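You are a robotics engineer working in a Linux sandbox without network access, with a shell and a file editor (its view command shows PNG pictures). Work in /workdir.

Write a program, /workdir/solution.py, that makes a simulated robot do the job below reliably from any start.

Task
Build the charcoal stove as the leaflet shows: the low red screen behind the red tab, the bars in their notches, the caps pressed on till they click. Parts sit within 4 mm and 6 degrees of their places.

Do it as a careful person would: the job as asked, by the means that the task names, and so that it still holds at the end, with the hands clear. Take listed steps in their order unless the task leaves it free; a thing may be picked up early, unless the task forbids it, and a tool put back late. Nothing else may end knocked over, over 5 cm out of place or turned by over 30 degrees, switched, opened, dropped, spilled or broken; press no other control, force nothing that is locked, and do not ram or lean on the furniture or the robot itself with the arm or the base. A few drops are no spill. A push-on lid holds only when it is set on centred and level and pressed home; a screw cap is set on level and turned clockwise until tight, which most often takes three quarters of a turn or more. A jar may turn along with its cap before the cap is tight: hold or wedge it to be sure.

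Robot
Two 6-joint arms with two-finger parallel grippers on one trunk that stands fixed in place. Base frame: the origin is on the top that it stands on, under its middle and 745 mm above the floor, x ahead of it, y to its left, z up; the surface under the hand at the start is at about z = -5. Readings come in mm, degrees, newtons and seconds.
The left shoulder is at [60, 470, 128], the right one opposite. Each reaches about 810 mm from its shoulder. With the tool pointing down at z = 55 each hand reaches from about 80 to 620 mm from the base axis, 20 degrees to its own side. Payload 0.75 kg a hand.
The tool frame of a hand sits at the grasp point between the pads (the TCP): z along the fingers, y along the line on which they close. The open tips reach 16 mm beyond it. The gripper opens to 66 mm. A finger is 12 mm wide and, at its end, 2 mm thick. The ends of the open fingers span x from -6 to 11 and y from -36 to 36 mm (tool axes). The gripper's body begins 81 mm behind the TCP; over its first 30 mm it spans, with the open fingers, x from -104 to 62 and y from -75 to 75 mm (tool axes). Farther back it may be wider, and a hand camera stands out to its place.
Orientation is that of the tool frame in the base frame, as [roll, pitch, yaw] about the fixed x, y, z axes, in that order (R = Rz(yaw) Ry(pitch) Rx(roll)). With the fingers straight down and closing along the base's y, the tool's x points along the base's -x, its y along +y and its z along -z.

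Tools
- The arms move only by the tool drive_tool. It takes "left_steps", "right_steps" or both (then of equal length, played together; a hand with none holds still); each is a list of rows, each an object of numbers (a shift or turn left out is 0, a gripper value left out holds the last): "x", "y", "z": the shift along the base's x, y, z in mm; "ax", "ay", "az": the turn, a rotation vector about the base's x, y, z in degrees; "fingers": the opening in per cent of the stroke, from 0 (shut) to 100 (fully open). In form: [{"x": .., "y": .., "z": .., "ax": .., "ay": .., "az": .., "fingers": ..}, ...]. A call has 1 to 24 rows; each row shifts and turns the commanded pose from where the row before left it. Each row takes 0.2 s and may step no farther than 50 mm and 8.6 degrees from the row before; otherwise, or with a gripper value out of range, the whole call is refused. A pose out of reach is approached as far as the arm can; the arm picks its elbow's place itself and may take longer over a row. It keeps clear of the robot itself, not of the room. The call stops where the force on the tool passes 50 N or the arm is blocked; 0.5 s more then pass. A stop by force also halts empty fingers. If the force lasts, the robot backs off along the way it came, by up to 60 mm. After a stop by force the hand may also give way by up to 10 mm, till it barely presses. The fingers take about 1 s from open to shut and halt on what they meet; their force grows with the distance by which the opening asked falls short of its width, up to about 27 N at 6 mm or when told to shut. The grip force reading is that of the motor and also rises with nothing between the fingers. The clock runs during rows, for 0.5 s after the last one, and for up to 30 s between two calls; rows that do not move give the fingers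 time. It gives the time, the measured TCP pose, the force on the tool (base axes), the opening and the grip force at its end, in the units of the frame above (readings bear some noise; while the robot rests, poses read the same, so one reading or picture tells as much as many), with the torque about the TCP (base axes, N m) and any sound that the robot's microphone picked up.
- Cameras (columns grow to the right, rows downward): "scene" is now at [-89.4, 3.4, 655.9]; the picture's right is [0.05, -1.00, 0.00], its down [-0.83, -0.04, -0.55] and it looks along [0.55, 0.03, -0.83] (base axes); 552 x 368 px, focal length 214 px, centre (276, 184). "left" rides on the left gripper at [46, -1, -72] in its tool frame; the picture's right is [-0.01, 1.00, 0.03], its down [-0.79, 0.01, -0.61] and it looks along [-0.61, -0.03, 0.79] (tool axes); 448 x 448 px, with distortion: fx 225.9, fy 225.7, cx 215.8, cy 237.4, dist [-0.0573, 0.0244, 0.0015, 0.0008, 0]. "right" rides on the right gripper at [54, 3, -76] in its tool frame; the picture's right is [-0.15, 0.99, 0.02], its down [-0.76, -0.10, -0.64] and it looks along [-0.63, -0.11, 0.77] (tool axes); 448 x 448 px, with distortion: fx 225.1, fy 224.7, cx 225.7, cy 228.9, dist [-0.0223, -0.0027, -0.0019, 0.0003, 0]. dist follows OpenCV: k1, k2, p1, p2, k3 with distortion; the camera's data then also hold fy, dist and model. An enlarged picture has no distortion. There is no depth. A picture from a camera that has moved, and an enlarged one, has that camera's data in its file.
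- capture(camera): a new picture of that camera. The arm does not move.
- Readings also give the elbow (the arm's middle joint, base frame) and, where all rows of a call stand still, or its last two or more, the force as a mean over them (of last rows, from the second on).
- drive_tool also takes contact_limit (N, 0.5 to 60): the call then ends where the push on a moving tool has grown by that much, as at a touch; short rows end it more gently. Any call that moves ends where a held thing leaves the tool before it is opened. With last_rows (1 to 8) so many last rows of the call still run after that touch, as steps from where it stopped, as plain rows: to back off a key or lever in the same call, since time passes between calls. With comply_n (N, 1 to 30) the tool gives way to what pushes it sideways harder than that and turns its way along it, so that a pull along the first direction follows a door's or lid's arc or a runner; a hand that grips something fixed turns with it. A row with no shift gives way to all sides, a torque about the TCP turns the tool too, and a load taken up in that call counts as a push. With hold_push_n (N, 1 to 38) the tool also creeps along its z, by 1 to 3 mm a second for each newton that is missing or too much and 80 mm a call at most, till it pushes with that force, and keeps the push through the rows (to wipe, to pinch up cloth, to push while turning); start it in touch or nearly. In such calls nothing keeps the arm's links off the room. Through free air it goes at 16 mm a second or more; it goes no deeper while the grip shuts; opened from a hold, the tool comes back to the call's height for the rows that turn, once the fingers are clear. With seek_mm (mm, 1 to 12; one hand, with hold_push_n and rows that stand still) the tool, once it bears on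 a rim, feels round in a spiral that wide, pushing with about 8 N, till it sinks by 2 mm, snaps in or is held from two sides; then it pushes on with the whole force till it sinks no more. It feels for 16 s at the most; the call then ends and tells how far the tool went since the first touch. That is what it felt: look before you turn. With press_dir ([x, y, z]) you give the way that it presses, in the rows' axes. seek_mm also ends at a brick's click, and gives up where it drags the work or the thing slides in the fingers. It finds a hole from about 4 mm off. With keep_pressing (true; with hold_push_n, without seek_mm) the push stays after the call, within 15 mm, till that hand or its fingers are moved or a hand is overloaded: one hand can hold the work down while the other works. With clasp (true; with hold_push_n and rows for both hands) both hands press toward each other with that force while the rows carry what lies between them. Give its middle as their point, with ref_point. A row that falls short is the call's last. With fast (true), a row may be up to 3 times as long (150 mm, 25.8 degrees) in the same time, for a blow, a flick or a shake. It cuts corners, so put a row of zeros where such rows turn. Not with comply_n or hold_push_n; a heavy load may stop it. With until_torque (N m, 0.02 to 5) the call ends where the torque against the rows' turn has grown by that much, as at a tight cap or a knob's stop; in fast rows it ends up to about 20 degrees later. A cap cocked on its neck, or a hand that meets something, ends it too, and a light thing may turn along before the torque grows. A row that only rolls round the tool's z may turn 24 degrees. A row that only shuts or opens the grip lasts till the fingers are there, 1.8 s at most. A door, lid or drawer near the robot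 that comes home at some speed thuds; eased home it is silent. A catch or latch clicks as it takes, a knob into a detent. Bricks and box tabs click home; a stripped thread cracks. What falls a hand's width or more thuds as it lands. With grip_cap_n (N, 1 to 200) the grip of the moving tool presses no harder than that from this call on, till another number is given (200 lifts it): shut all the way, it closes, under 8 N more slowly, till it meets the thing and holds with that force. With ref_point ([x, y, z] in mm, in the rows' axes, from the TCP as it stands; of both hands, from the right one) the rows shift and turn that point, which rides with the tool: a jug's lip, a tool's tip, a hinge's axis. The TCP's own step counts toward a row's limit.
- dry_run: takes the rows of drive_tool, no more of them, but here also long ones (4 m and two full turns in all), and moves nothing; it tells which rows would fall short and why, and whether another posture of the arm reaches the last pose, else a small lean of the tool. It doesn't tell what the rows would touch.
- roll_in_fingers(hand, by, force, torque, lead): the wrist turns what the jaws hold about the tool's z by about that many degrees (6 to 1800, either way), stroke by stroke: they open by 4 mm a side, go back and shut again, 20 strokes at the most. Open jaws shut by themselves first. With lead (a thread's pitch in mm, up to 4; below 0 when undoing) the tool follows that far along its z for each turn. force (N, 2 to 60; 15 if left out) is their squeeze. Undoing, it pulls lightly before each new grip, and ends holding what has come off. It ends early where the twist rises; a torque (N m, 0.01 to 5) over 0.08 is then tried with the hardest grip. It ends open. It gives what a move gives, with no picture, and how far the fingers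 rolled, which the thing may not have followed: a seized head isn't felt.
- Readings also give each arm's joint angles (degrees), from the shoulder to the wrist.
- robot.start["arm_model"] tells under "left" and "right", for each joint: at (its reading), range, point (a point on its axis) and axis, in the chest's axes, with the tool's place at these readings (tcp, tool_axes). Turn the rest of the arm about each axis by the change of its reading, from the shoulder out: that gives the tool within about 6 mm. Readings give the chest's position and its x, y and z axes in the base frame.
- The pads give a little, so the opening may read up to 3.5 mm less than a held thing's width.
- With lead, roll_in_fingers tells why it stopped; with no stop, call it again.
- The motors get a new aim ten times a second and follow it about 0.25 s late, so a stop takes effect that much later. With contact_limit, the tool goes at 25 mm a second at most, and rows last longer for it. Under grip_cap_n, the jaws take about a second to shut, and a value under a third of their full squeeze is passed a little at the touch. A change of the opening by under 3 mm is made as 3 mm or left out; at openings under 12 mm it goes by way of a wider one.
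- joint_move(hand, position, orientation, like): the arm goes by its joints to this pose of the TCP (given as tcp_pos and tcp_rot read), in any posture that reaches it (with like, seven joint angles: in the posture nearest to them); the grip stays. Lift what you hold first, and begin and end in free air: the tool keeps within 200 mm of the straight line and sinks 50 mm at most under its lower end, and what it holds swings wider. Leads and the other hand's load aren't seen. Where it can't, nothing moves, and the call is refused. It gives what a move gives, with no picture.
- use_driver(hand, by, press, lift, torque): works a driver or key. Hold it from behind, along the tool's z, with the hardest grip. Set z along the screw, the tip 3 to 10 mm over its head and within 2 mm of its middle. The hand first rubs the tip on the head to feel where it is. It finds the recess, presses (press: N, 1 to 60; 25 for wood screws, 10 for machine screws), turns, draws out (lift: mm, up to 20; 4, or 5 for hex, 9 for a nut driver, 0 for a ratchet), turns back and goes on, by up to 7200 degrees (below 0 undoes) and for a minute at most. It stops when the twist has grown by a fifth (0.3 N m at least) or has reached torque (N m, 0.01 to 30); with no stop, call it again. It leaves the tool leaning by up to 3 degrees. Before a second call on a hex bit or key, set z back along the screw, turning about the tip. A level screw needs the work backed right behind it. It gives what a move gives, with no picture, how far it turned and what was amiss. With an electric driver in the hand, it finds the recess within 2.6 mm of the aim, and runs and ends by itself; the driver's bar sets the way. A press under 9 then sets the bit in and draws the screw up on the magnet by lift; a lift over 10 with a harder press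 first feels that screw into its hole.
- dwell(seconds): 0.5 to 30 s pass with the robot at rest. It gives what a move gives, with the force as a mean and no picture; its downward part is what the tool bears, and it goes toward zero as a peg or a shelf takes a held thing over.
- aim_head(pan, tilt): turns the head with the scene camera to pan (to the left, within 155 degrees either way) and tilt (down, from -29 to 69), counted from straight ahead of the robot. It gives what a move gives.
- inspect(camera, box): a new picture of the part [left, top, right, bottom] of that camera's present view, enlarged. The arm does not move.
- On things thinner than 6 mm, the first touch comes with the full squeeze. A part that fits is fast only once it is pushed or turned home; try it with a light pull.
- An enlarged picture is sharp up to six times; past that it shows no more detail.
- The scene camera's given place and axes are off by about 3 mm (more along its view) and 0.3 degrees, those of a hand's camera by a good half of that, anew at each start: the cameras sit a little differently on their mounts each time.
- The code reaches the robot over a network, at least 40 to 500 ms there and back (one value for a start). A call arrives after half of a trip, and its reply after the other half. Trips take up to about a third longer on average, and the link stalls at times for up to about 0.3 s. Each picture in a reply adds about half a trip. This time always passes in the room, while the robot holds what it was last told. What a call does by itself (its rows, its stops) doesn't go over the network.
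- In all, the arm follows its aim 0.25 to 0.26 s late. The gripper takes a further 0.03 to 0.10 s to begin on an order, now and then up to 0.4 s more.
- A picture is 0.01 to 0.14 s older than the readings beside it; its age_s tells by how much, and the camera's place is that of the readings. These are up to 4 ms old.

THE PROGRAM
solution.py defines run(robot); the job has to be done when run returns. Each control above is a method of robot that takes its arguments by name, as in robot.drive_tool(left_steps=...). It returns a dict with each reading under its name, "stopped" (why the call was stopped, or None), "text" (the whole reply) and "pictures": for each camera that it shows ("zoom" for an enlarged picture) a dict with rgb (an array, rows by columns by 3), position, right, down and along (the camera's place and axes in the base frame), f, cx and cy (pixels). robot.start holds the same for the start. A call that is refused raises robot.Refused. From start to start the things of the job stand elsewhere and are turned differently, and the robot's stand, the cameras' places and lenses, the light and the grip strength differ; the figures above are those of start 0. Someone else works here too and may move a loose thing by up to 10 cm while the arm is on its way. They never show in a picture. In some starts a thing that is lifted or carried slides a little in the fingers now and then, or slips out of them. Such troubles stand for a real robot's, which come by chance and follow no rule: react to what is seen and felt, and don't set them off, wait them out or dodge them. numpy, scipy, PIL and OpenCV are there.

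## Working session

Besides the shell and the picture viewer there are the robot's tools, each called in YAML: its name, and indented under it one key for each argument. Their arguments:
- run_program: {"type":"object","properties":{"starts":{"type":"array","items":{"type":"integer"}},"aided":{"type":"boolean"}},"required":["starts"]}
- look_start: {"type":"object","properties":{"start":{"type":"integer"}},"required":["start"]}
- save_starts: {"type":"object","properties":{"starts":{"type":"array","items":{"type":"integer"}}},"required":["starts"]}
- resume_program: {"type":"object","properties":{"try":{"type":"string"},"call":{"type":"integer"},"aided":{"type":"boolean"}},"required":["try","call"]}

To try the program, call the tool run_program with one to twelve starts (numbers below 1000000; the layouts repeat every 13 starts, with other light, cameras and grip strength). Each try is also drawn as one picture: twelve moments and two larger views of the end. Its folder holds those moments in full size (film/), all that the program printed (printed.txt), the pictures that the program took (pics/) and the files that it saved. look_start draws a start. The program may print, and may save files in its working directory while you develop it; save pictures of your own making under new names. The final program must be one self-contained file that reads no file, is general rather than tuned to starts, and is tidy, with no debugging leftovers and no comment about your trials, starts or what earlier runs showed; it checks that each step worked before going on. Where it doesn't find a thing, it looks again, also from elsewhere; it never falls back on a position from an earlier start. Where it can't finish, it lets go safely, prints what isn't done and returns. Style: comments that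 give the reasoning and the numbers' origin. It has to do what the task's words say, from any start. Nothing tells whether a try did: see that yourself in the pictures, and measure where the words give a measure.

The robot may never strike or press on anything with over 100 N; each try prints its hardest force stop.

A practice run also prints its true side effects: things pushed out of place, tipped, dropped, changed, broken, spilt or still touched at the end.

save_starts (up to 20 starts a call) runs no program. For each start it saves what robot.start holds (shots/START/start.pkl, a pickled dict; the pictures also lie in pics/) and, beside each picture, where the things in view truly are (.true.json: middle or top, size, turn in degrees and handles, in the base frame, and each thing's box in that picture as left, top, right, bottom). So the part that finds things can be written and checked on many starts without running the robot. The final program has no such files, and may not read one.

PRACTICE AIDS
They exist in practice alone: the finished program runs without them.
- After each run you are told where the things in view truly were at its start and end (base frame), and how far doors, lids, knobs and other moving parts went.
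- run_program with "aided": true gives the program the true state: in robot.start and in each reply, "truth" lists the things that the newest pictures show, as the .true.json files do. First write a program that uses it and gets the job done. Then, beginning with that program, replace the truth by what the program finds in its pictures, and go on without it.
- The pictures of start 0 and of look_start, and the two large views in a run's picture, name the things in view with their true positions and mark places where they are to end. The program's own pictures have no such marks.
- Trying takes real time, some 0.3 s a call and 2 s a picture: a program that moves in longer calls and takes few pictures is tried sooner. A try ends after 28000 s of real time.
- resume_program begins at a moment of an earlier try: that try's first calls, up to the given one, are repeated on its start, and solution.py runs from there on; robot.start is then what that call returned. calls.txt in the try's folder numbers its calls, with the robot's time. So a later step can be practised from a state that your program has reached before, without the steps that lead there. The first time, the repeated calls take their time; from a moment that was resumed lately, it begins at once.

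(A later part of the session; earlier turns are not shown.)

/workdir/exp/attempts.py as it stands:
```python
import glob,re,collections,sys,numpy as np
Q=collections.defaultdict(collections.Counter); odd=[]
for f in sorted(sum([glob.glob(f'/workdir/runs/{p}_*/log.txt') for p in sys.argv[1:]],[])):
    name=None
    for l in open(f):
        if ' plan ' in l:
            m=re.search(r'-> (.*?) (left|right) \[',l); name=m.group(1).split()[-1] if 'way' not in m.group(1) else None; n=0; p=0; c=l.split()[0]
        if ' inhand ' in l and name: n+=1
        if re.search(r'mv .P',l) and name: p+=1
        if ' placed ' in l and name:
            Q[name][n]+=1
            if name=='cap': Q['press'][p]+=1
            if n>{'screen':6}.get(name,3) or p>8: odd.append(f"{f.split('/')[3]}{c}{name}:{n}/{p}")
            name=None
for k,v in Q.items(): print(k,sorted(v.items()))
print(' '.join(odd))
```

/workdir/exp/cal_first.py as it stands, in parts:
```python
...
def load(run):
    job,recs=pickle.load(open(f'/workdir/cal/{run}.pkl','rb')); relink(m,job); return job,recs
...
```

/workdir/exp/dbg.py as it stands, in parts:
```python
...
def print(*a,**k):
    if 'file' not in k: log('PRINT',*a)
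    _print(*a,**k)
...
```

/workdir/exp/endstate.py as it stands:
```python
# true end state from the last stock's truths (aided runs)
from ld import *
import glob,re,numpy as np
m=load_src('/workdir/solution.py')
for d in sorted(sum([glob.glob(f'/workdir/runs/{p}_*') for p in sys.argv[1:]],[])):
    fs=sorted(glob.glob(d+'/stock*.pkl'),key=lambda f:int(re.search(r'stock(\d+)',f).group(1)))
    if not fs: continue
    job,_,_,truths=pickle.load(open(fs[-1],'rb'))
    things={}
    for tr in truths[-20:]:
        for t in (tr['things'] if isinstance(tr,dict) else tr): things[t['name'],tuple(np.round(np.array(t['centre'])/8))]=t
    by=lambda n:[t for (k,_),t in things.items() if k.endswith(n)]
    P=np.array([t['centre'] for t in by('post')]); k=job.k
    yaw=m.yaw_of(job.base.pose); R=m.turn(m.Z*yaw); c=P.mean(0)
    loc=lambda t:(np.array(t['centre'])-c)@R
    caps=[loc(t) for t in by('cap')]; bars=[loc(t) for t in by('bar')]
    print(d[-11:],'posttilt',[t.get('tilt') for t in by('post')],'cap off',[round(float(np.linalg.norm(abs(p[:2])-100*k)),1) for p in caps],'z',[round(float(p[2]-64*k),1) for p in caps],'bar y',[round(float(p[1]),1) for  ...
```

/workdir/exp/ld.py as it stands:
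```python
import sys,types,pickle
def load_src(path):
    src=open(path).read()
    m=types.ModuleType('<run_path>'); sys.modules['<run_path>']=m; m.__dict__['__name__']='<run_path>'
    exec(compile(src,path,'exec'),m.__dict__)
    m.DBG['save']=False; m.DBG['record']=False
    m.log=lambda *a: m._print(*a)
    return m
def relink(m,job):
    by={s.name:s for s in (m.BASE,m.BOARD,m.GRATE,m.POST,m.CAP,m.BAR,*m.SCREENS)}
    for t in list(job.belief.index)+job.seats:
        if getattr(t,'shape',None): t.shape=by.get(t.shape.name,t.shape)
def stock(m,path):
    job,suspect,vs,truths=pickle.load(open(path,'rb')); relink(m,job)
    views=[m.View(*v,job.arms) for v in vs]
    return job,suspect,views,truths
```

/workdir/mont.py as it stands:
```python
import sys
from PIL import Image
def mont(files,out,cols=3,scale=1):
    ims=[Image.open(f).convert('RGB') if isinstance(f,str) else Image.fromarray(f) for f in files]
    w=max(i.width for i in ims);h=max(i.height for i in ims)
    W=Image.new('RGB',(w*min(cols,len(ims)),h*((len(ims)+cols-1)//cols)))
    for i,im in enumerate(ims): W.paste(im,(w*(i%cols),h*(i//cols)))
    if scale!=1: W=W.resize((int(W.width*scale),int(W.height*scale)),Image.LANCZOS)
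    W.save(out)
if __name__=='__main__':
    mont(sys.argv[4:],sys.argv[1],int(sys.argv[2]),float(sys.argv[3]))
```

run_program:
  starts: [148,149,150,151,152,153,154,155,156,157,158,159]
  aided: true

```text
start 148: the program ran to its end; ended at 1688 s after 861 calls; force stops 0; side effects: none; picture: runs/036_start148/film.png
truly, at the start (base frame, mm): coal grate middle [67.0, 190.0, 18.0], turned -96.0 degrees; coal grate middle [179.0, 331.0, 18.0], turned 90.0 degrees; low screen middle [457.0, 431.0, 36.0], turned 89.0 degrees; notched screen middle [494.0, 430.0, 58.0], turned -91.0 degrees; notched screen middle [534.0, 429.0, 58.0], turned -91.0 degrees; tall screen middle [574.0, 428.0, 58.0], turned -91.0 degrees; grooved post middle [511.0, -82.0, 73.0], turned 102.0 degrees; grooved post middle [524.0, -142.0, 73.0], turned 102.0 degrees; grooved post middle [536.0, -203.0, 73.0], turned 102.0 degrees; grooved post middle [549.0, -264.0, 73.0], turned 102.0 degrees; pot bar middle [300.0, -196.0, 23.0], turned 106.0 degrees; pot bar middle [340.0, -196.0, 23.0], turned 101.0 degrees; pot bar middle [390.0, -208.0, 23.0], turned 97.0 degrees; post cap middle [434.0, -103.0, 17.0], turned 70.0 degrees; post cap middle [425.0, -140.0, 17.0], turned 102.0 degrees; post cap middle [442.0, -229.0, 17.0], turned 63.0 degrees
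truly, at the end (base frame, mm): coal grate middle [374.0, 54.0, 36.0], turned -85.0 degrees; coal grate middle [368.0, 138.0, 36.0], turned 95.0 degrees; low screen middle [272.0, 88.0, 64.0], turned 95.0 degrees; notched screen middle [380.0, -4.0, 86.0], turned -175.0 degrees; notched screen middle [362.0, 196.0, 86.0], turned -175.0 degrees; tall screen middle [471.0, 106.0, 86.0], turned -85.0 degrees; grooved post middle [281.0, -12.0, 81.0], turned -175.0 degrees; grooved post middle [480.0, 6.0, 81.0], turned 95.0 degrees; grooved post middle [263.0, 187.0, 81.0], turned -175.0 degrees; grooved post middle [462.0, 205.0, 81.0], turned -85.0 degrees; pot bar middle [421.0, 102.0, 130.0], turned 95.0 degrees; pot bar middle [371.0, 96.0, 130.0], turned 95.0 degrees; pot bar middle [322.0, 91.0, 130.0], turned 95.0 degrees; post cap middle [480.0, 6.0, 144.0], turned 34.0 degrees; post cap middle [281.0, -12.0, 144.0], turned 137.0 degrees; post cap middle [462.0, 205.0, 144.0], turned -68.0 degrees
The stove is built.

start 149: the program ran to its end; ended at 1413 s after 842 calls; force stops 0; side effects: none; picture: runs/036_start149/film.png
truly, at the start (base frame, mm): coal grate middle [321.0, 417.0, 12.0], turned -101.0 degrees; coal grate middle [333.0, 572.0, 12.0], turned 100.0 degrees; low screen middle [511.0, 494.0, 30.0], turned 79.0 degrees; notched screen middle [549.0, 486.0, 53.0], turned -101.0 degrees; notched screen middle [629.0, 470.0, 53.0], turned -101.0 degrees; tall screen middle [589.0, 478.0, 53.0], turned -101.0 degrees; grooved post middle [423.0, -47.0, 68.0], turned 82.0 degrees; grooved post middle [414.0, -110.0, 68.0], turned 82.0 degrees; grooved post middle [405.0, -173.0, 68.0], turned 82.0 degrees; grooved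 post middle [395.0, -236.0, 68.0], turned 82.0 degrees; pot bar middle [167.0, -107.0, 17.0], turned -98.0 degrees; pot bar middle [219.0, -93.0, 17.0], turned 79.0 degrees; pot bar middle [266.0, -105.0, 17.0], turned 84.0 degrees; post cap middle [348.0, -47.0, 10.0], turned -56.0 degrees; post cap middle [350.0, -97.0, 10.0], turned 152.0 degrees; post cap middle [333.0, -138.0, 10.0], turned 153.0 degrees
truly, at the end (base frame, mm): coal grate middle [384.0, 204.0, 30.0], turned -97.0 degrees; coal grate middle [373.0, 118.0, 30.0], turned 83.0 degrees; low screen middle [278.0, 174.0, 59.0], turned -97.0 degrees; notched screen middle [366.0, 60.0, 82.0], turned -7.0 degrees; notched screen middle [392.0, 263.0, 82.0], turned -7.0 degrees; tall screen middle [480.0, 149.0, 82.0], turned 83.0 degrees; grooved post middle [264.0, 72.0, 76.0], turned 83.0 degrees; grooved post middle [290.0, 276.0, 76.0], turned 173.0 degrees; grooved post middle [468.0, 47.0, 76.0], turned -7.0 degrees; grooved post middle [493.0, 250.0, 76.0], turned 83.0 degrees; pot bar middle [430.0, 155.0, 126.0], turned -97.0 degrees; pot bar middle [379.0, 161.0, 126.0], turned 83.0 degrees; pot bar middle [328.0, 167.0, 126.0], turned 83.0 degrees; post cap middle [468.0, 47.0, 141.0], turned -114.0 degrees; post cap middle [493.0, 250.0, 141.0], turned 104.0 degrees; post cap middle [290.0, 276.0, 141.0], turned 96.0 degrees
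The stove is built.

start 150: the program ran to its end; ended at 1787 s after 882 calls; force stops 0; side effects: none; picture: runs/036_start150/film.png
truly, at the start (base frame, mm): coal grate middle [13.0, 282.0, 10.0], turned -101.0 degrees; coal grate middle [229.0, 321.0, 10.0], turned -5.0 degrees; low screen middle [332.0, 487.0, 29.0], turned 72.0 degrees; notched screen middle [368.0, 475.0, 52.0], turned -108.0 degrees; notched screen middle [446.0, 449.0, 52.0], turned -108.0 degrees; tall screen middle [407.0, 462.0, 52.0], turned -108.0 degrees; grooved post middle [431.0, -114.0, 66.0], turned 5.0 degrees; grooved post middle [442.0, -176.0, 66.0], turned 100.0 degrees; grooved post middle [453.0, -239.0, 66.0], turned 105.0 degrees; grooved post middle [465.0, -301.0, 66.0], turned 100.0 degrees; pot bar middle [208.0, -251.0, 15.0], turned 100.0 degrees; pot bar middle [257.0, -254.0, 15.0], turned 100.0 degrees; pot bar middle [299.0, -235.0, 15.0], turned 100.0 degrees; post cap middle [363.0, -141.0, 9.0], turned 93.0 degrees; post cap middle [349.0, -196.0, 9.0], turned -152.0 degrees; post cap middle [353.0, -286.0, 9.0], turned -80.0 degrees
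truly, at the end (base frame, mm): coal grate middle [304.0, 50.0, 29.0], turned 105.0 degrees; coal grate middle [283.0, 131.0, 29.0], turned 106.0 degrees; low screen middle [196.0, 64.0, 57.0], turned -75.0 degrees; notched screen middle [320.0, -7.0, 80.0], turned 16.0 degrees; notched screen middle [267.0, 190.0, 80.0], turned -164.0 degrees; tall screen middle [392.0, 119.0, 80.0], turned -75.0 degrees; grooved post middle [222.0, -35.0, 75.0], turned 105.0 degrees; grooved post middle [419.0, 20.0, 75.0], turned 105.0 degrees; grooved post middle [168.0, 162.0, 75.0], turned 16.0 degrees; grooved post middle [365.0, 217.0, 75.0], turned -75.0 degrees; pot bar middle [343.0, 104.0, 125.0], turned -75.0 degrees; pot bar middle [293.0, 91.0, 125.0], turned -75.0 degrees; pot bar middle [243.0, 78.0, 125.0], turned -75.0 degrees; post cap middle [419.0, 20.0, 139.0], turned 7.0 degrees; post cap middle [168.0, 162.0, 139.0], turned -88.0 degrees; post cap middle [222.0, -35.0, 139.0], turned 65.0 degrees
Setback: stopped in row 6 (right hand): the held thing left the tool; the commanded pose is now the measured one
The stove is built.

start 151: the program ran to its end; ended at 1866 s after 843 calls; force stops 0; side effects: none; picture: runs/036_start151/film.png
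truly, at the start (base frame, mm): coal grate middle [310.0, 285.0, 18.0], turned -86.0 degrees; coal grate middle [279.0, 465.0, 18.0], turned -21.0 degrees; low screen middle [463.0, 395.0, 37.0], turned 107.0 degrees; notched screen middle [500.0, 406.0, 60.0], turned -73.0 degrees; notched screen middle [579.0, 430.0, 60.0], turned -73.0 degrees; tall screen middle [539.0, 418.0, 60.0], turned -73.0 degrees; grooved post middle [442.0, -118.0, 75.0], turned 92.0 degrees; grooved post middle [444.0, -182.0, 75.0], turned 92.0 degrees; grooved post middle [446.0, -246.0, 75.0], turned 176.0 degrees; grooved post middle [447.0, -310.0, 75.0], turned 96.0 degrees; pot bar middle [194.0, -244.0, 23.0], turned 96.0 degrees; pot bar middle [240.0, -230.0, 23.0], turned 97.0 degrees; pot bar middle [287.0, -234.0, 23.0], turned 97.0 degrees; post cap middle [381.0, -121.0, 17.0], turned 145.0 degrees; post cap middle [357.0, -160.0, 17.0], turned 103.0 degrees; post cap middle [359.0, -223.0, 17.0], turned 19.0 degrees
truly, at the end (base frame, mm): coal grate middle [362.0, 56.0, 37.0], turned -89.0 degrees; coal grate middle [360.0, 142.0, 37.0], turned -88.0 degrees; low screen middle [258.0, 96.0, 66.0], turned 92.0 degrees; notched screen middle [365.0, -5.0, 89.0], turned -178.0 degrees; notched screen middle [358.0, 203.0, 89.0], turned -179.0 degrees; tall screen middle [465.0, 102.0, 89.0], turned -88.0 degrees; grooved post middle [260.0, -7.0, 83.0], turned 91.0 degrees; grooved post middle [255.0, 199.0, 83.0], turned -178.0 degrees; grooved post middle [467.0, -2.0, 83.0], turned 92.0 degrees; grooved post middle [462.0, 205.0, 83.0], turned 92.0 degrees; pot bar middle [413.0, 100.0, 134.0], turned 92.0 degrees; pot bar middle [310.0, 98.0, 134.0], turned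 92.0 degrees; pot bar middle [361.0, 99.0, 134.0], turned 92.0 degrees; post cap middle [260.0, -7.0, 149.0], turned -173.0 degrees; post cap middle [467.0, -2.0, 149.0], turned 14.0 degrees; post cap middle [255.0, 199.0, 149.0], turned -150.0 degrees
The stove is built.

start 152: the program ran to its end; ended at 1508 s after 936 calls; force stops 0; side effects: none; picture: runs/036_start152/film.png
truly, at the start (base frame, mm): coal grate middle [336.0, 225.0, 11.0], turned -99.0 degrees; coal grate middle [317.0, 418.0, 11.0], turned 5.0 degrees; low screen middle [468.0, 354.0, 29.0], turned 78.0 degrees; notched screen middle [506.0, 347.0, 52.0], turned -102.0 degrees; notched screen middle [586.0, 330.0, 52.0], turned -102.0 degrees; tall screen middle [546.0, 338.0, 52.0], turned -102.0 degrees; grooved post middle [462.0, -197.0, 67.0], turned 86.0 degrees; grooved post middle [458.0, -260.0, 67.0], turned 2.0 degrees; grooved post middle [455.0, -324.0, 67.0], turned 90.0 degrees; grooved post middle [452.0, -387.0, 67.0], turned 87.0 degrees; pot bar middle [224.0, -281.0, 16.0], turned 88.0 degrees; pot bar middle [275.0, -280.0, 16.0], turned 95.0 degrees; pot bar middle [311.0, -292.0, 16.0], turned 99.0 degrees; post cap middle [381.0, -198.0, 10.0], turned 176.0 degrees; post cap middle [394.0, -249.0, 10.0], turned -133.0 degrees; post cap middle [370.0, -313.0, 10.0], turned 174.0 degrees
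truly, at the end (base frame, mm): coal grate middle [370.0, 65.0, 29.0], turned -91.0 degrees; coal grate middle [369.0, -21.0, 29.0], turned 90.0 degrees; low screen middle [266.0, 24.0, 58.0], turned 89.0 degrees; notched screen middle [368.0, -79.0, 81.0], turned 180.0 degrees; notched screen middle [370.0, 125.0, 81.0], turned 0.0 degrees; tall screen middle [473.0, 22.0, 81.0], turned -91.0 degrees; grooved post middle [266.0, -79.0, 76.0], turned 90.0 degrees; grooved post middle [268.0, 126.0, 76.0], turned 89.0 degrees; grooved post middle [471.0, -81.0, 76.0], turned 89.0 degrees; grooved post middle [473.0, 124.0, 76.0], turned -91.0 degrees; pot bar middle [420.0, 23.0, 126.0], turned -90.0 degrees; pot bar middle [318.0, 23.0, 126.0], turned 90.0 degrees; pot bar middle [369.0, 23.0, 126.0], turned -91.0 degrees; post cap middle [471.0, -81.0, 140.0], turned -164.0 degrees; post cap middle [473.0, 124.0, 140.0], turned 6.0 degrees; post cap middle [268.0, 126.0, 140.0], turned -58.0 degrees
Setback: stopped in row 5 (left hand): the held thing left the tool; the commanded pose is now the measured one
Setback: stopped in row 4 (right hand): the held thing left the tool; the commanded pose is now the measured one
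Setback: stopped in row 4 (right hand): the held thing left the tool; the commanded pose is now the measured one
The stove is built.

start 153: the program ran to its end; ended at 1521 s after 948 calls; force stops 0; side effects: none; picture: runs/036_start153/film.png
truly, at the start (base frame, mm): coal grate middle [252.0, 383.0, 18.0], turned -116.0 degrees; coal grate middle [268.0, 533.0, 18.0], turned 165.0 degrees; low screen middle [442.0, 507.0, 35.0], turned -101.0 degrees; notched screen middle [553.0, 495.0, 56.0], turned -101.0 degrees; notched screen middle [515.0, 502.0, 56.0], turned -101.0 degrees; tall screen middle [478.0, 509.0, 56.0], turned -101.0 degrees; grooved post middle [470.0, -46.0, 70.0], turned 93.0 degrees; grooved post middle [473.0, -105.0, 70.0], turned -87.0 degrees; grooved post middle [476.0, -164.0, 70.0], turned 93.0 degrees; grooved post middle [480.0, -223.0, 70.0], turned 93.0 degrees; pot bar middle [253.0, -156.0, 22.0], turned 93.0 degrees; pot bar middle [290.0, -145.0, 22.0], turned 93.0 degrees; pot bar middle [337.0, -156.0, 22.0], turned 100.0 degrees; post cap middle [426.0, -66.0, 17.0], turned -54.0 degrees; post cap middle [386.0, -116.0, 17.0], turned -148.0 degrees; post cap middle [395.0, -185.0, 17.0], turned 138.0 degrees
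truly, at the end (base frame, mm): coal grate middle [371.0, 215.0, 35.0], turned -90.0 degrees; coal grate middle [372.0, 136.0, 35.0], turned 90.0 degrees; low screen middle [277.0, 176.0, 62.0], turned 90.0 degrees; notched screen middle [372.0, 79.0, 83.0], turned 180.0 degrees; notched screen middle [372.0, 271.0, 83.0], turned 0.0 degrees; tall screen middle [467.0, 175.0, 83.0], turned 90.0 degrees; grooved post middle [276.0, 80.0, 78.0], turned -180.0 degrees; grooved post middle [276.0, 271.0, 78.0], turned 0.0 degrees; grooved post middle [467.0, 79.0, 78.0], turned -90.0 degrees; grooved post middle [467.0, 271.0, 78.0], turned 90.0 degrees; pot bar middle [420.0, 175.0, 125.0], turned 90.0 degrees; pot bar middle [372.0, 176.0, 125.0], turned 90.0 degrees; pot bar middle [324.0, 176.0, 125.0], turned 90.0 degrees; post cap middle [276.0, 80.0, 138.0], turned -23.0 degrees; post cap middle [467.0, 271.0, 138.0], turned -48.0 degrees; post cap middle [467.0, 79.0, 138.0], turned 178.0 degrees
Setback: the bar is not where it was
The stove is built.

start 154: the program ran to its end; ended at 1355 s after 853 calls; force stops 0; side effects: none; picture: runs/036_start154/film.png
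truly, at the start (base frame, mm): coal grate middle [108.0, 200.0, 13.0], turned 1.0 degrees; coal grate middle [280.0, 338.0, 13.0], turned 111.0 degrees; low screen middle [472.0, 376.0, 32.0], turned 101.0 degrees; notched screen middle [510.0, 384.0, 55.0], turned -79.0 degrees; notched screen middle [550.0, 392.0, 55.0], turned -79.0 degrees; tall screen middle [591.0, 400.0, 55.0], turned -79.0 degrees; grooved post middle [448.0, -118.0, 70.0], turned 98.0 degrees; grooved post middle [456.0, -182.0, 70.0], turned 9.0 degrees; grooved post middle [465.0, -245.0, 70.0], turned -175.0 degrees; grooved post middle [474.0, -309.0, 70.0], turned 98.0 degrees; pot bar middle [231.0, -238.0, 19.0], turned 100.0 degrees; pot bar middle [260.0, -227.0, 19.0], turned 99.0 degrees; pot bar middle [318.0, -237.0, 19.0], turned 112.0 degrees; post cap middle [378.0, -119.0, 12.0], turned -128.0 degrees; post cap middle [360.0, -211.0, 12.0], turned 26.0 degrees; post cap middle [376.0, -255.0, 12.0], turned -51.0 degrees
truly, at the end (base frame, mm): coal grate middle [340.0, 42.0, 32.0], turned 91.0 degrees; coal grate middle [340.0, 129.0, 32.0], turned 91.0 degrees; low screen middle [236.0, 84.0, 61.0], turned 90.0 degrees; notched screen middle [339.0, 190.0, 84.0], turned 0.0 degrees; notched screen middle [341.0, -18.0, 84.0], turned 0.0 degrees; tall screen middle [443.0, 87.0, 84.0], turned -90.0 degrees; grooved post middle [237.0, -19.0, 79.0], turned -179.0 degrees; grooved post middle [235.0, 189.0, 79.0], turned 1.0 degrees; grooved post middle [444.0, -17.0, 79.0], turned -179.0 degrees; grooved post middle [442.0, 190.0, 79.0], turned -179.0 degrees; pot bar middle [391.0, 86.0, 129.0], turned 91.0 degrees; pot bar middle [340.0, 86.0, 129.0], turned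 91.0 degrees; pot bar middle [288.0, 86.0, 129.0], turned -89.0 degrees; post cap middle [237.0, -19.0, 144.0], turned -38.0 degrees; post cap middle [442.0, 190.0, 144.0], turned -42.0 degrees; post cap middle [444.0, -17.0, 144.0], turned -150.0 degrees
Setback: the grate is not where it was
The stove is built.

start 155: the program ran to its end; ended at 1506 s after 854 calls; force stops 0; side effects: none; picture: runs/036_start155/film.png
truly, at the start (base frame, mm): coal grate middle [258.0, 300.0, 17.0], turned 73.0 degrees; coal grate middle [266.0, 456.0, 17.0], turned -152.0 degrees; low screen middle [431.0, 461.0, 34.0], turned -97.0 degrees; notched screen middle [466.0, 457.0, 55.0], turned -97.0 degrees; notched screen middle [503.0, 452.0, 55.0], turned -97.0 degrees; tall screen middle [540.0, 447.0, 55.0], turned -97.0 degrees; grooved post middle [436.0, -95.0, 69.0], turned -93.0 degrees; grooved post middle [433.0, -153.0, 69.0], turned 87.0 degrees; grooved post middle [429.0, -211.0, 69.0], turned 87.0 degrees; grooved post middle [426.0, -269.0, 69.0], turned 91.0 degrees; pot bar middle [208.0, -170.0, 22.0], turned 87.0 degrees; pot bar middle [256.0, -176.0, 22.0], turned 80.0 degrees; pot bar middle [299.0, -160.0, 22.0], turned -95.0 degrees; post cap middle [363.0, -91.0, 16.0], turned 59.0 degrees; post cap middle [377.0, -132.0, 16.0], turned -105.0 degrees; post cap middle [356.0, -193.0, 16.0], turned -47.0 degrees
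truly, at the end (base frame, mm): coal grate middle [384.0, 56.0, 34.0], turned 83.0 degrees; coal grate middle [395.0, 133.0, 34.0], turned -97.0 degrees; low screen middle [297.0, 105.0, 60.0], turned 83.0 degrees; notched screen middle [402.0, 187.0, 81.0], turned 173.0 degrees; notched screen middle [379.0, 1.0, 81.0], turned -7.0 degrees; tall screen middle [484.0, 82.0, 81.0], turned -97.0 degrees; grooved post middle [285.0, 12.0, 76.0], turned -97.0 degrees; grooved post middle [309.0, 198.0, 76.0], turned 173.0 degrees; grooved post middle [495.0, 175.0, 76.0], turned -97.0 degrees; grooved post middle [472.0, -11.0, 76.0], turned 173.0 degrees; pot bar middle [438.0, 87.0, 122.0], turned 83.0 degrees; pot bar middle [391.0, 94.0, 122.0], turned 83.0 degrees; pot bar middle [344.0, 99.0, 122.0], turned -97.0 degrees; post cap middle [285.0, 12.0, 135.0], turned 93.0 degrees; post cap middle [472.0, -11.0, 135.0], turned 138.0 degrees; post cap middle [495.0, 175.0, 135.0], turned -177.0 degrees
The stove is built.

start 156: the program ran to its end; ended at 1312 s after 828 calls; force stops 0; side effects: none; picture: runs/036_start156/film.png
truly, at the start (base frame, mm): coal grate middle [310.0, 311.0, 15.0], turned 82.0 degrees; coal grate middle [321.0, 451.0, 15.0], turned 56.0 degrees; low screen middle [478.0, 376.0, 34.0], turned 86.0 degrees; notched screen middle [516.0, 374.0, 57.0], turned -94.0 degrees; notched screen middle [600.0, 367.0, 57.0], turned -94.0 degrees; tall screen middle [558.0, 370.0, 57.0], turned -94.0 degrees; grooved post middle [388.0, -165.0, 72.0], turned 81.0 degrees; grooved post middle [377.0, -229.0, 72.0], turned 81.0 degrees; grooved post middle [367.0, -293.0, 72.0], turned 81.0 degrees; grooved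 post middle [357.0, -357.0, 72.0], turned -6.0 degrees; pot bar middle [127.0, -221.0, 20.0], turned 81.0 degrees; pot bar middle [170.0, -224.0, 20.0], turned 76.0 degrees; pot bar middle [225.0, -231.0, 20.0], turned 80.0 degrees; post cap middle [313.0, -172.0, 14.0], turned -133.0 degrees; post cap middle [295.0, -235.0, 14.0], turned -114.0 degrees; post cap middle [297.0, -282.0, 14.0], turned 138.0 degrees
truly, at the end (base frame, mm): coal grate middle [350.0, 41.0, 34.0], turned 88.0 degrees; coal grate middle [353.0, 127.0, 34.0], turned 88.0 degrees; low screen middle [248.0, 87.0, 63.0], turned 88.0 degrees; notched screen middle [348.0, -21.0, 87.0], turned -2.0 degrees; notched screen middle [355.0, 188.0, 87.0], turned 178.0 degrees; tall screen middle [456.0, 80.0, 87.0], turned -92.0 degrees; grooved post middle [243.0, -17.0, 81.0], turned 87.0 degrees; grooved post middle [251.0, 192.0, 81.0], turned 88.0 degrees; grooved post middle [459.0, 185.0, 81.0], turned 88.0 degrees; grooved post middle [452.0, -24.0, 81.0], turned 88.0 degrees; pot bar middle [404.0, 82.0, 132.0], turned -92.0 degrees; pot bar middle [351.0, 85.0, 132.0], turned -92.0 degrees; pot bar middle [299.0, 86.0, 132.0], turned -92.0 degrees; post cap middle [459.0, 185.0, 147.0], turned 145.0 degrees; post cap middle [251.0, 192.0, 147.0], turned 145.0 degrees; post cap middle [452.0, -24.0, 147.0], turned 45.0 degrees
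Setback: the low screen does not sit right
The stove is built.

start 157: the program ran to its end; ended at 1488 s after 857 calls; force stops 0; side effects: none; picture: runs/036_start157/film.png
truly, at the start (base frame, mm): coal grate middle [151.0, 332.0, 13.0], turned 96.0 degrees; coal grate middle [280.0, 465.0, 13.0], turned -96.0 degrees; low screen middle [433.0, 465.0, 31.0], turned 73.0 degrees; notched screen middle [547.0, 431.0, 54.0], turned -107.0 degrees; notched screen middle [508.0, 442.0, 54.0], turned -107.0 degrees; tall screen middle [469.0, 454.0, 54.0], turned -107.0 degrees; grooved post middle [377.0, -118.0, 69.0], turned 86.0 degrees; grooved post middle [373.0, -181.0, 69.0], turned 85.0 degrees; grooved post middle [369.0, -244.0, 69.0], turned 86.0 degrees; grooved post middle [365.0, -307.0, 69.0], turned 86.0 degrees; pot bar middle [130.0, -197.0, 18.0], turned 86.0 degrees; pot bar middle [176.0, -200.0, 18.0], turned 96.0 degrees; pot bar middle [235.0, -197.0, 18.0], turned 90.0 degrees; post cap middle [268.0, -139.0, 12.0], turned 48.0 degrees; post cap middle [299.0, -194.0, 12.0], turned 38.0 degrees; post cap middle [277.0, -243.0, 12.0], turned 47.0 degrees
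truly, at the end (base frame, mm): coal grate middle [353.0, 141.0, 31.0], turned 93.0 degrees; coal grate middle [357.0, 56.0, 31.0], turned -87.0 degrees; low screen middle [253.0, 94.0, 60.0], turned -87.0 degrees; notched screen middle [349.0, 200.0, 83.0], turned -177.0 degrees; notched screen middle [361.0, -3.0, 83.0], turned 3.0 degrees; tall screen middle [457.0, 105.0, 83.0], turned -87.0 degrees; grooved post middle [461.0, 3.0, 77.0], turned -177.0 degrees; grooved post middle [451.0, 206.0, 77.0], turned -177.0 degrees; grooved post middle [258.0, -8.0, 77.0], turned 93.0 degrees; grooved post middle [248.0, 195.0, 77.0], turned -87.0 degrees; pot bar middle [405.0, 101.0, 127.0], turned 93.0 degrees; pot bar middle [354.0, 99.0, 127.0], turned 93.0 degrees; pot bar middle [304.0, 97.0, 127.0], turned -87.0 degrees; post cap middle [451.0, 206.0, 141.0], turned -138.0 degrees; post cap middle [461.0, 3.0, 141.0], turned 130.0 degrees; post cap middle [248.0, 195.0, 141.0], turned -130.0 degrees
The stove is built.

start 158: the program ran to its end; ended at 1522 s after 841 calls; force stops 0; side effects: none; picture: runs/036_start158/film.png
truly, at the start (base frame, mm): coal grate middle [275.0, 460.0, 15.0], turned 91.0 degrees; coal grate middle [221.0, 632.0, 15.0], turned -77.0 degrees; low screen middle [427.0, 553.0, 34.0], turned 112.0 degrees; notched screen middle [464.0, 567.0, 58.0], turned -68.0 degrees; notched screen middle [503.0, 583.0, 58.0], turned -68.0 degrees; tall screen middle [542.0, 599.0, 58.0], turned -68.0 degrees; grooved post middle [505.0, 46.0, 73.0], turned 178.0 degrees; grooved post middle [505.0, -19.0, 73.0], turned -84.0 degrees; grooved post middle [505.0, -85.0, 73.0], turned 90.0 degrees; grooved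 post middle [506.0, -150.0, 73.0], turned 90.0 degrees; pot bar middle [253.0, -37.0, 20.0], turned 90.0 degrees; pot bar middle [296.0, -42.0, 20.0], turned 99.0 degrees; pot bar middle [364.0, -28.0, 20.0], turned 96.0 degrees; post cap middle [435.0, 34.0, 14.0], turned -47.0 degrees; post cap middle [440.0, -31.0, 14.0], turned 167.0 degrees; post cap middle [409.0, -87.0, 14.0], turned 130.0 degrees
truly, at the end (base frame, mm): coal grate middle [365.0, 290.0, 34.0], turned 91.0 degrees; coal grate middle [366.0, 202.0, 34.0], turned -89.0 degrees; low screen middle [260.0, 245.0, 64.0], turned 91.0 degrees; notched screen middle [364.0, 354.0, 88.0], turned -179.0 degrees; notched screen middle [367.0, 142.0, 88.0], turned 1.0 degrees; tall screen middle [472.0, 249.0, 88.0], turned -89.0 degrees; grooved post middle [472.0, 143.0, 82.0], turned 91.0 degrees; grooved post middle [261.0, 139.0, 82.0], turned 1.0 degrees; grooved post middle [258.0, 351.0, 82.0], turned -179.0 degrees; grooved post middle [469.0, 354.0, 82.0], turned -179.0 degrees; pot bar middle [418.0, 247.0, 134.0], turned 91.0 degrees; pot bar middle [365.0, 247.0, 134.0], turned 91.0 degrees; pot bar middle [312.0, 245.0, 134.0], turned 91.0 degrees; post cap middle [469.0, 354.0, 149.0], turned -75.0 degrees; post cap middle [261.0, 139.0, 149.0], turned -156.0 degrees; post cap middle [258.0, 351.0, 149.0], turned -159.0 degrees
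Setback: the low screen does not sit right
Setback: the cap is not where it was
The stove is built.

start 159: the program ran to its end; ended at 1798 s after 957 calls; force stops 0; side effects: none; picture: runs/036_start159/film.png
truly, at the start (base frame, mm): coal grate middle [278.0, 310.0, 14.0], turned 100.0 degrees; coal grate middle [253.0, 511.0, 14.0], turned -13.0 degrees; low screen middle [447.0, 458.0, 32.0], turned 90.0 degrees; notched screen middle [567.0, 457.0, 55.0], turned -90.0 degrees; notched screen middle [485.0, 458.0, 55.0], turned -90.0 degrees; tall screen middle [526.0, 457.0, 55.0], turned -90.0 degrees; grooved post middle [482.0, -81.0, 70.0], turned -173.0 degrees; grooved post middle [488.0, -144.0, 70.0], turned -85.0 degrees; grooved post middle [494.0, -207.0, 70.0], turned 0.0 degrees; grooved post middle [500.0, -270.0, 70.0], turned 96.0 degrees; pot bar middle [248.0, -173.0, 19.0], turned 102.0 degrees; pot bar middle [299.0, -205.0, 19.0], turned 103.0 degrees; pot bar middle [346.0, -180.0, 19.0], turned 92.0 degrees; post cap middle [413.0, -76.0, 13.0], turned -43.0 degrees; post cap middle [414.0, -143.0, 13.0], turned -141.0 degrees; post cap middle [417.0, -230.0, 13.0], turned -54.0 degrees
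truly, at the end (base frame, mm): coal grate middle [354.0, 153.0, 32.0], turned 92.0 degrees; coal grate middle [357.0, 69.0, 32.0], turned -88.0 degrees; low screen middle [253.0, 109.0, 61.0], turned 92.0 degrees; notched screen middle [352.0, 214.0, 84.0], turned -178.0 degrees; notched screen middle [358.0, 10.0, 84.0], turned 2.0 degrees; tall screen middle [458.0, 115.0, 84.0], turned -88.0 degrees; grooved post middle [255.0, 6.0, 78.0], turned -88.0 degrees; grooved post middle [249.0, 210.0, 78.0], turned 2.0 degrees; grooved post middle [460.0, 12.0, 78.0], turned -88.0 degrees; grooved post middle [454.0, 217.0, 78.0], turned -178.0 degrees; pot bar middle [304.0, 110.0, 129.0], turned 92.0 degrees; pot bar middle [406.0, 114.0, 129.0], turned 92.0 degrees; pot bar middle [355.0, 111.0, 129.0], turned 92.0 degrees; post cap middle [460.0, 12.0, 143.0], turned -73.0 degrees; post cap middle [255.0, 6.0, 143.0], turned -131.0 degrees; post cap middle [249.0, 210.0, 143.0], turned -11.0 degrees
Setback: the cap is not where it was
The stove is built.
```

```bash
cd /workdir; for s in 156 158; do grep -B4 "PRINT Setback: the low" runs/036_start$s/log.txt | cut -c1-170; grep "stock low" runs/036_start$s/log.txt | tail -2; done; python3 exp/attempts.py 036; python3 exp/capfirst.py | head -5; grep -c thumb runs/036_*/log.txt | paste - - - - - -
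```

```text
[444] mv l n=5 [0. -0.1 50.] err [1.7 0.7 -0.7] [-0.2 -0. -0.3] F [1. -1. -7.] w 20.5
[447] fit#167 low screen scene+left+right q=0.87 zz=3.8
[447] placed 0.87 [-0.3 2.9 4.1 -0.3 2.9 4.9] None est-true [-7.8 4.5 4.1] yaw 0.0 tilt 2.9/0
[449] mv l n=5 [0. 0.1 50.] err [1.7 0.3 -0.5] [0. -0. 0.1] F [0. -2. -6.] w 20.5
[449] PRINT Setback: the low screen does not sit right
[89] stock low screen [471.4 377.4 7.5] 1023 0.85 0.0 est-true [-5.8 1.4 -0.4] yaw -0.1 tilt 1.6/0
[463] mv l n=5 [-0.4 0.2 50.5] err [0.8 -0.5 -1.6] [0.1 -0. 0.2] F [-0. -0. -7.] w 19.8
[466] fit#177 low screen scene+left+right q=0.88 zz=1.9
[466] placed 0.88 [-1.2 0.5 3.9 -1.4 0.5 4.4] None est-true [-9. 0.4 4.] yaw 0.0 tilt 0.8/2
[468] mv l n=5 [-1.4 0. 50.4] err [-0.5 0.3 -2.] [-0.1 0.1 -0.2] F [0. 0. -6.] w 19.8
[468] PRINT Setback: the low screen does not sit right
[93] stock low screen [418.4 552. 8.] 1218 0.83 0.0 est-true [-8.1 -0.8 0.4] yaw 0.1 tilt 1.1/0
grate [(2, 24)]
post [(2, 48)]
screen [(5, 48)]
bar [(2, 36)]
cap [(1, 4), (2, 44)]
press [(0, 16), (2, 4), (3, 28)]

0 0.5 67 1
0.5 0.8 83 3
0.8 1.1 51 4
1.1 1.4 38 5
1.4 9 22 3
runs/036_start148/log.txt:4	runs/036_start149/log.txt:5	runs/036_start150/log.txt:4	runs/036_start151/log.txt:4	runs/036_start152/log.txt:4	runs/036_start153/log.txt:4
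runs/036_start154/log.txt:4	runs/036_start155/log.txt:4	runs/036_start156/log.txt:4	runs/036_start157/log.txt:4	runs/036_start158/log.txt:4	runs/036_start159/log.txt:4
```

```bash
cd /workdir && python3 mont.py /tmp/a.png 1 1 runs/036_start156/dbg/167.jpg runs/036_start158/dbg/177.jpg; grep "thumb\|TEXT\|placed\|mv .P" runs/036_start149/log.txt | awk '/thumb/{f=1} f' | cut -c1-130 | tail -48
```

```text
[611] thumb left (0, 0) 0.03
[619] mv lP8 n=1 [-0.5 0. -0.9] err [0.5 -0. 0.9] [-0.3 -0.2 0.1] F [7. -4. 5.] w 13.6
[620] mv lP13 n=1 [-0.5 -0.3 -0.9] err [0.5 0.3 0.9] [-0.3 -0.2 0.1] F [6. -2. 8.] w 13.6
[621] mv lP18 n=1 [-0.5 -0.5 -0.9] err [0.5 0.5 0.9] [-0.3 -0.2 0.1] F [7. -4. 11.] w 13.6
[622] mv lP23 n=1 [-0.3 -0.8 -0.8] err [0.3 0.8 0.8] [-0.3 -0.2 0.1] F [-3. 2. 9.] w 13.6
[623] mv lP28 n=1 [-0.3 -0.8 -0.7] err [0.3 0.8 0.7] [-0.5 -0. 0.2] F [-3. 4. 14.] w 13.6
[624] mv lP33 n=1 [-0.4 -0.9 -0.7] err [0.4 0.9 0.7] [-0.4 0.2 0.2] F [-6. 4. 14.] w 13.6
[625] mv lP38 n=1 [-0.7 -0.8 -0.6] err [0.7 0.8 0.6] [-0.5 0.1 0.3] F [9. -5. 26.] w 13.6
[626] mv lP43 n=1 [-0.6 -0.7 -0.6] err [0.6 0.7 0.6] [-0.5 0.1 0.2] F [6. -4. 28.] w 13.6
[627] mv lP48 n=1 [-0.6 -0.9 -0.6] err [0.6 0.9 0.6] [-0.5 0.1 0.3] F [-1. 2. 28.] w 13.6
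[628] mv lP53 n=1 [-0.7 -0.9 -0.6] err [0.7 0.9 0.6] [-0.5 0.1 0.3] F [7. -3. 37.] w 13.6
[629] mv lP58 n=1 [-0.5 -1.1 -0.5] err [0.5 1.1 0.5] [-0.4 0.2 0.3] F [3. -0. 37.] w 14.0
[630] mv lP63 n=1 [-0.5 -1.5 -0.6] err [0.5 1.5 0.6] [-0.6 0.2 0.3] F [-1. 1. 39.] w 13.6
[631] mv lP4.0 n=1 [0.1 -0.6 -0.8] err [-0.1 0.6 0.8] [-0.3 0. -0.] F [5. -3. 0.] w 13.6
[649] TEXT ['heard: snap']
[655] placed 0.98 [-0. -0.2 0.2 0. 0.1 0.5] snap est-true [-0.8 -5.5 -0.7] yaw -32.6 tilt 0.4/0
[655] thumb left (-24, 0) 2.76
[665] mv lP8 n=1 [-0.2 -1.3 -2.6] err [0.2 1.3 2.6] [-0.2 -0.2 0.3] F [-2. 3. 3.] w 13.6
[666] mv lP13 n=1 [-0.3 -2.3 -2.7] err [0.3 2.3 2.7] [-0.2 -0.1 0.4] F [2. -1. 9.] w 13.6
[667] mv lP18 n=1 [-0.2 -2.8 -2.8] err [0.2 2.8 2.8] [-0.1 -0. 0.4] F [-4. 5. 8.] w 13.6
[668] mv lP23 n=1 [-0.1 -2.8 -2.4] err [0.1 2.8 2.4] [-0.1 -0. 0.4] F [-0. 3. 13.] w 13.6
[669] mv lP4.0 n=1 [0.3 -2. -2.6] err [-0.3 2. 2.6] [-0.2 -0.1 0.3] F [1. -2. 2.] w 13.6
[695] placed 0.99 [-0.4 0.3 0.8 -0.5 0.2 0.9] None est-true [-0.5 -4.8 0.1] yaw 27.2 tilt 0.3/0
[720] TEXT ['heard: snap']
[725] placed 0.98 [-1. 0.9 0.1 -1. 1. 0.3] snap est-true [-0.1 -5. -0.8] yaw 27.3 tilt 0.2/0
[725] thumb left (12, 0) 0.37
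[733] mv lP8 n=1 [-1.5 0. -0.1] err [1.5 -0. 0.1] [-0.1 -0.4 0.] F [2. -2. 15.] w 14.0
[734] mv lP13 n=1 [-1.3 -0.1 -0.] err [1.3 0.1 0.] [-0.1 -0.3 0.] F [1. -2. 17.] w 14.0
[735] mv lP18 n=1 [-1.5 0.1 0.1] err [1.5 -0.1 -0.1] [-0.2 -0.4 0.1] F [2. -3. 22.] w 14.0
[736] mv lP23 n=1 [-1.3 0.2 0.] err [1.3 -0.2 -0.] [-0.3 -0.3 0.1] F [-1. 1. 21.] w 14.0
[737] mv lP4.0 n=1 [-0.9 -0.3 -0.] err [0.9 0.3 0.] [-0.2 -0.3 -0.1] F [2. -2. 12.] w 14.0
[761] mv rP4 n=1 [0.4 0.7 -2.3] err [-0.4 -0.7 2.3] [0.3 -0.1 -0.3] F [2. 3. 1.] w 25.5
[762] mv rP8 n=1 [0.5 0.8 -2.2] err [-0.5 -0.8 2.2] [0.3 -0.2 -0.4] F [5. 12. 6.] w 25.5
[763] mv rP2.0 n=1 [0.5 0.8 -2.4] err [-0.5 -0.8 2.4] [0.3 -0.2 -0.4] F [2. 5. -0.] w 25.5
[768] placed 0.99 [-0.4 -0.4 1.4 -0.3 -0.4 1.4] None est-true [-204.6 20.7 0.4] yaw 6.8 tilt 0.2/0
[768] thumb left (-12, 0) 0.37
[780] TEXT ['heard: snap']
[780] mv lP8 n=1 [-1.3 0.7 -0.7] err [1.3 -0.7 0.7] [-0.3 -0.1 0.1] F [-0. 1. 12.] w 14.3
[781] mv lP4.0 n=1 [-1.2 0.6 -0.6] err [1.2 -0.6 0.6] [-0.2 -0.1 0.1] F [3. -6. 12.] w 14.3
[805] thumb left (-12, 0) 0.37
[814] mv lP8 n=1 [-1.4 -0.4 -1.3] err [1.4 0.4 1.3] [-0.1 -0.4 0.] F [-1. 1. 12.] w 13.6
[815] mv lP13 n=1 [-0.7 -0.5 -1.2] err [0.7 0.5 1.2] [-0.1 -0.4 0.2] F [-5. 2. 14.] w 13.6
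[816] mv lP18 n=1 [-0.7 -0.9 -1.2] err [0.7 0.9 1.2] [0.1 -0.1 0.1] F [-3. 3. 18.] w 13.6
[817] mv lP23 n=1 [-1. -0.7 -1.3] err [1. 0.7 1.3] [-0.2 -0.1 0.2] F [-1. 0. 24.] w 13.6
[818] mv lP4.0 n=1 [-1.6 -0.2 -1.4] err [1.6 0.2 1.4] [-0.1 -0.5 0.1] F [6. -2. 15.] w 13.6
```

View /tmp/a.png

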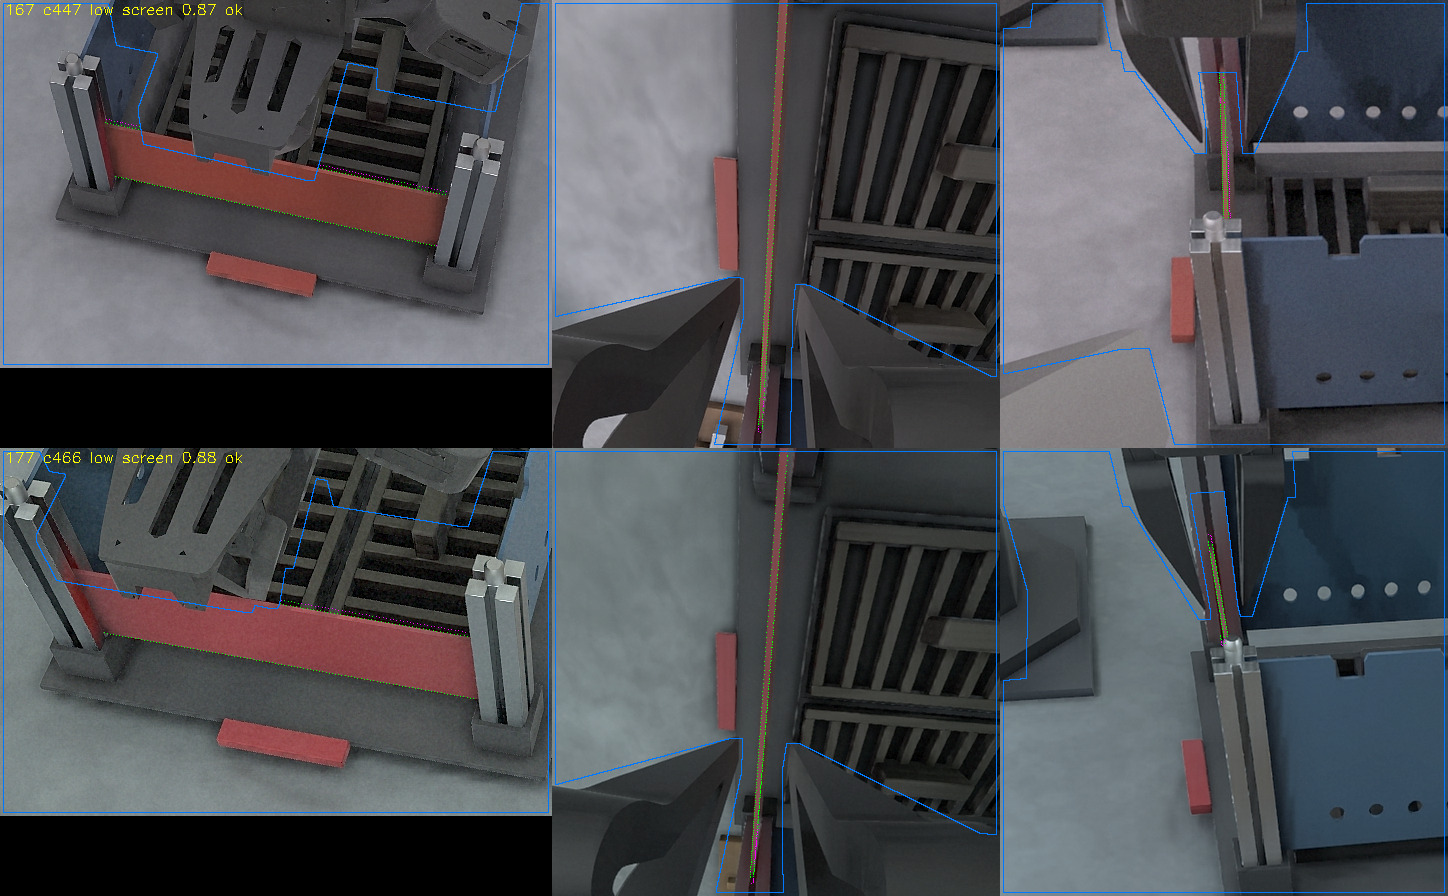

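```bash
cd /workdir && awk '/^\[59[0-9]\]/{f=1} /^\[619\]/{f=0} f' runs/036_start149/log.txt | grep -v fit# | cut -c1-170 | tail -16; python3 - <<'E'
import pickle
f=open('/workdir/runs/036_start149/record.pkl','rb'); n=-1
while True:
    try: name,k,r=pickle.load(f)
    except EOFError: break
    n+=1
    if 'heard' in r.get('text',''): print(n,name,r['text'][r['text'].index('heard'):][:40])
    if n in (603,604,605,606): print(n,name,r.get('time_s'),repr(r['text'][:200]) if name=='inspect' else '')
E
python3 exp/endstate.py 036 | cut -c1-150
```

```text
[592] ROUTE 25 3 34
[594] mv l n=34 [374.6 185.7 155.7] err [0.2 2.1 -2.4] [-0.3 0.1 0.3] F [15. -9. 3.] w 25.5
[597] inhand [0.1 -0. 0.1 0.1 -0. -0.] 0.95 misfit [-0. 1.3 25.9 0. 1.5 26.1] est-true [0.8 -4.6 -0.9] yaw 27.9 tilt 0.3/0
[598] mv l n=2 [0. -1.4 -9.8] err [-0.8 0.7 -4.4] [-0.2 -0.3 -0.] F [5. -3. 3.] w 25.5
[599] mv l n=5 [0.8 -0.7 4.4] err [-0.8 0.1 -2.6] [-0.3 0. 0.2] F [2. -2. 4.] w 25.5
[600] mv l n=5 [0.8 -0.1 2.6] err [-0.5 0. -2.9] [-0.3 0.1 -0.2] F [0. 1. 1.] w 25.5
[601] mv l n=5 [0.5 -0. 2.9] err [-0.5 0.3 -1.8] [0.1 0.2 0.3] F [3. -2. 3.] w 25.5
[602] mv lT n=6 [0.5 -0.3 -15.4] err [1.2 -0.1 2.] [-0.1 -0.2 0.] F [3. -1. 8.] w 25.5
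[605] inhand [0.1 -0. -0.2 -0.1 -0.1 -0.] 0.92 misfit [0. 0.3 0.2 0. 0.3 0.3] est-true [0.2 -4.9 -0.7] yaw 27.7 tilt 0.1/0
[606] mv lT n=1 [-0. -0.3 -1.3] err [0.1 0.4 0.3] [0.2 0.2 -0.1] F [-14. 8. -2.] w 25.5
[608] mv l n=3 [0.4 -0. 35.5] err [-0.4 -0.5 -3.4] [-0.1 0.2 -0.1] F [-10. 6. -6.] w 42.7
[611] placed 0.96 [-0.6 0.5 -0.1 -0.6 0.4 0.2] None est-true [0.6 -4.7 -0.9] yaw 27.5 tilt 0.2/0
[611] thumb left (0, 0) 0.03
[612] mv l n=13 [-1. -0.3 7.9] err [-1. 1.1 -1.2] [0.3 0. 0.1] F [9. -6. 2.] w 42.7
[617] mv l n=3 [-0.1 -0.9 -14.2] err [0.4 0.2 -1.1] [0.3 0. 0.] F [16. -8. 3.] w 13.6
[618] mv lT n=3 [-0.3 -0.2 -8.9] err [0.8 -0.1 1.1] [0.2 -0.2 0.] F [7. -5. -0.] w 13.6
603 inspect None '6.00 times; it has an f, cx and cy of its own'
604 inspect None '4.46 times; it has an f, cx and cy of its own'
605 inspect None '5.00 times; it has an f, cx and cy of its own'
606 drive_tool 1039.3 
649 drive_tool heard: snap
720 drive_tool heard: snap
780 drive_tool heard: snap
36_start148 posttilt [0, 0, 0, 0] cap off [1.0, 1.0, 1.0] z [-0.8, -0.8, -0.8] bar y [1.4, -0.5, -1.4]
36_start149 posttilt [0, 0, 0, 0] cap off [1.1, 0.7, 0.4] z [-0.6, -0.6, -0.6] bar y [0.4, -0.2, -0.9]
36_start150 posttilt [0, 0, 0, 0] cap off [1.0, 1.0, 0.9] z [-1.4, -1.4, -1.4] bar y [-0.4, 0.1, 0.6]
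36_start151 posttilt [0, 0, 0, 0] cap off [0.6, 0.2, 0.4] z [-0.2, -0.2, -0.2] bar y [-0.2, 0.6, 0.2]
36_start152 posttilt [0, 0, 0, 0] cap off [0.7, 0.7, 0.7] z [-1.4, -1.4, -1.4] bar y [0.8, 0.2, 0.5]
36_start153 posttilt [0, 0, 0, 0] cap off [0.4, 0.6, 0.4] z [-1.2, -1.2, -1.2] bar y [-0.1, 0.8, 0.6]
36_start154 posttilt [0, 0, 0, 0] cap off [0.5, 0.2, 0.5] z [-1.1, -1.1, -1.1] bar y [-0.2, 0.2, 0.7]
36_start155 posttilt [0, 0, 0, 0] cap off [0.6, 0.3, 0.1] z [-1.0, -1.0, -1.0] bar y [-0.6, 0.6, -0.3]
36_start156 posttilt [0, 0, 0, 0] cap off [0.5, 0.4, 0.3] z [-0.7, -0.7, -0.7] bar y [-0.2, 1.0, 0.2]
36_start157 posttilt [0, 0, 0, 0] cap off [0.7, 0.1, 0.1] z [-0.9, -0.9, -0.9] bar y [-0.7, 0.0, 0.7]
36_start158 posttilt [0, 0, 0, 0] cap off [0.3, 0.5, 0.6] z [-0.6, -0.6, -0.6] bar y [-0.7, 0.2, -0.8]
36_start159 posttilt [0, 0, 0, 0] cap off [0.6, 0.2, 1.0] z [-0.5, -0.5, -0.5] bar y [0.1, 1.4, -0.3]
```

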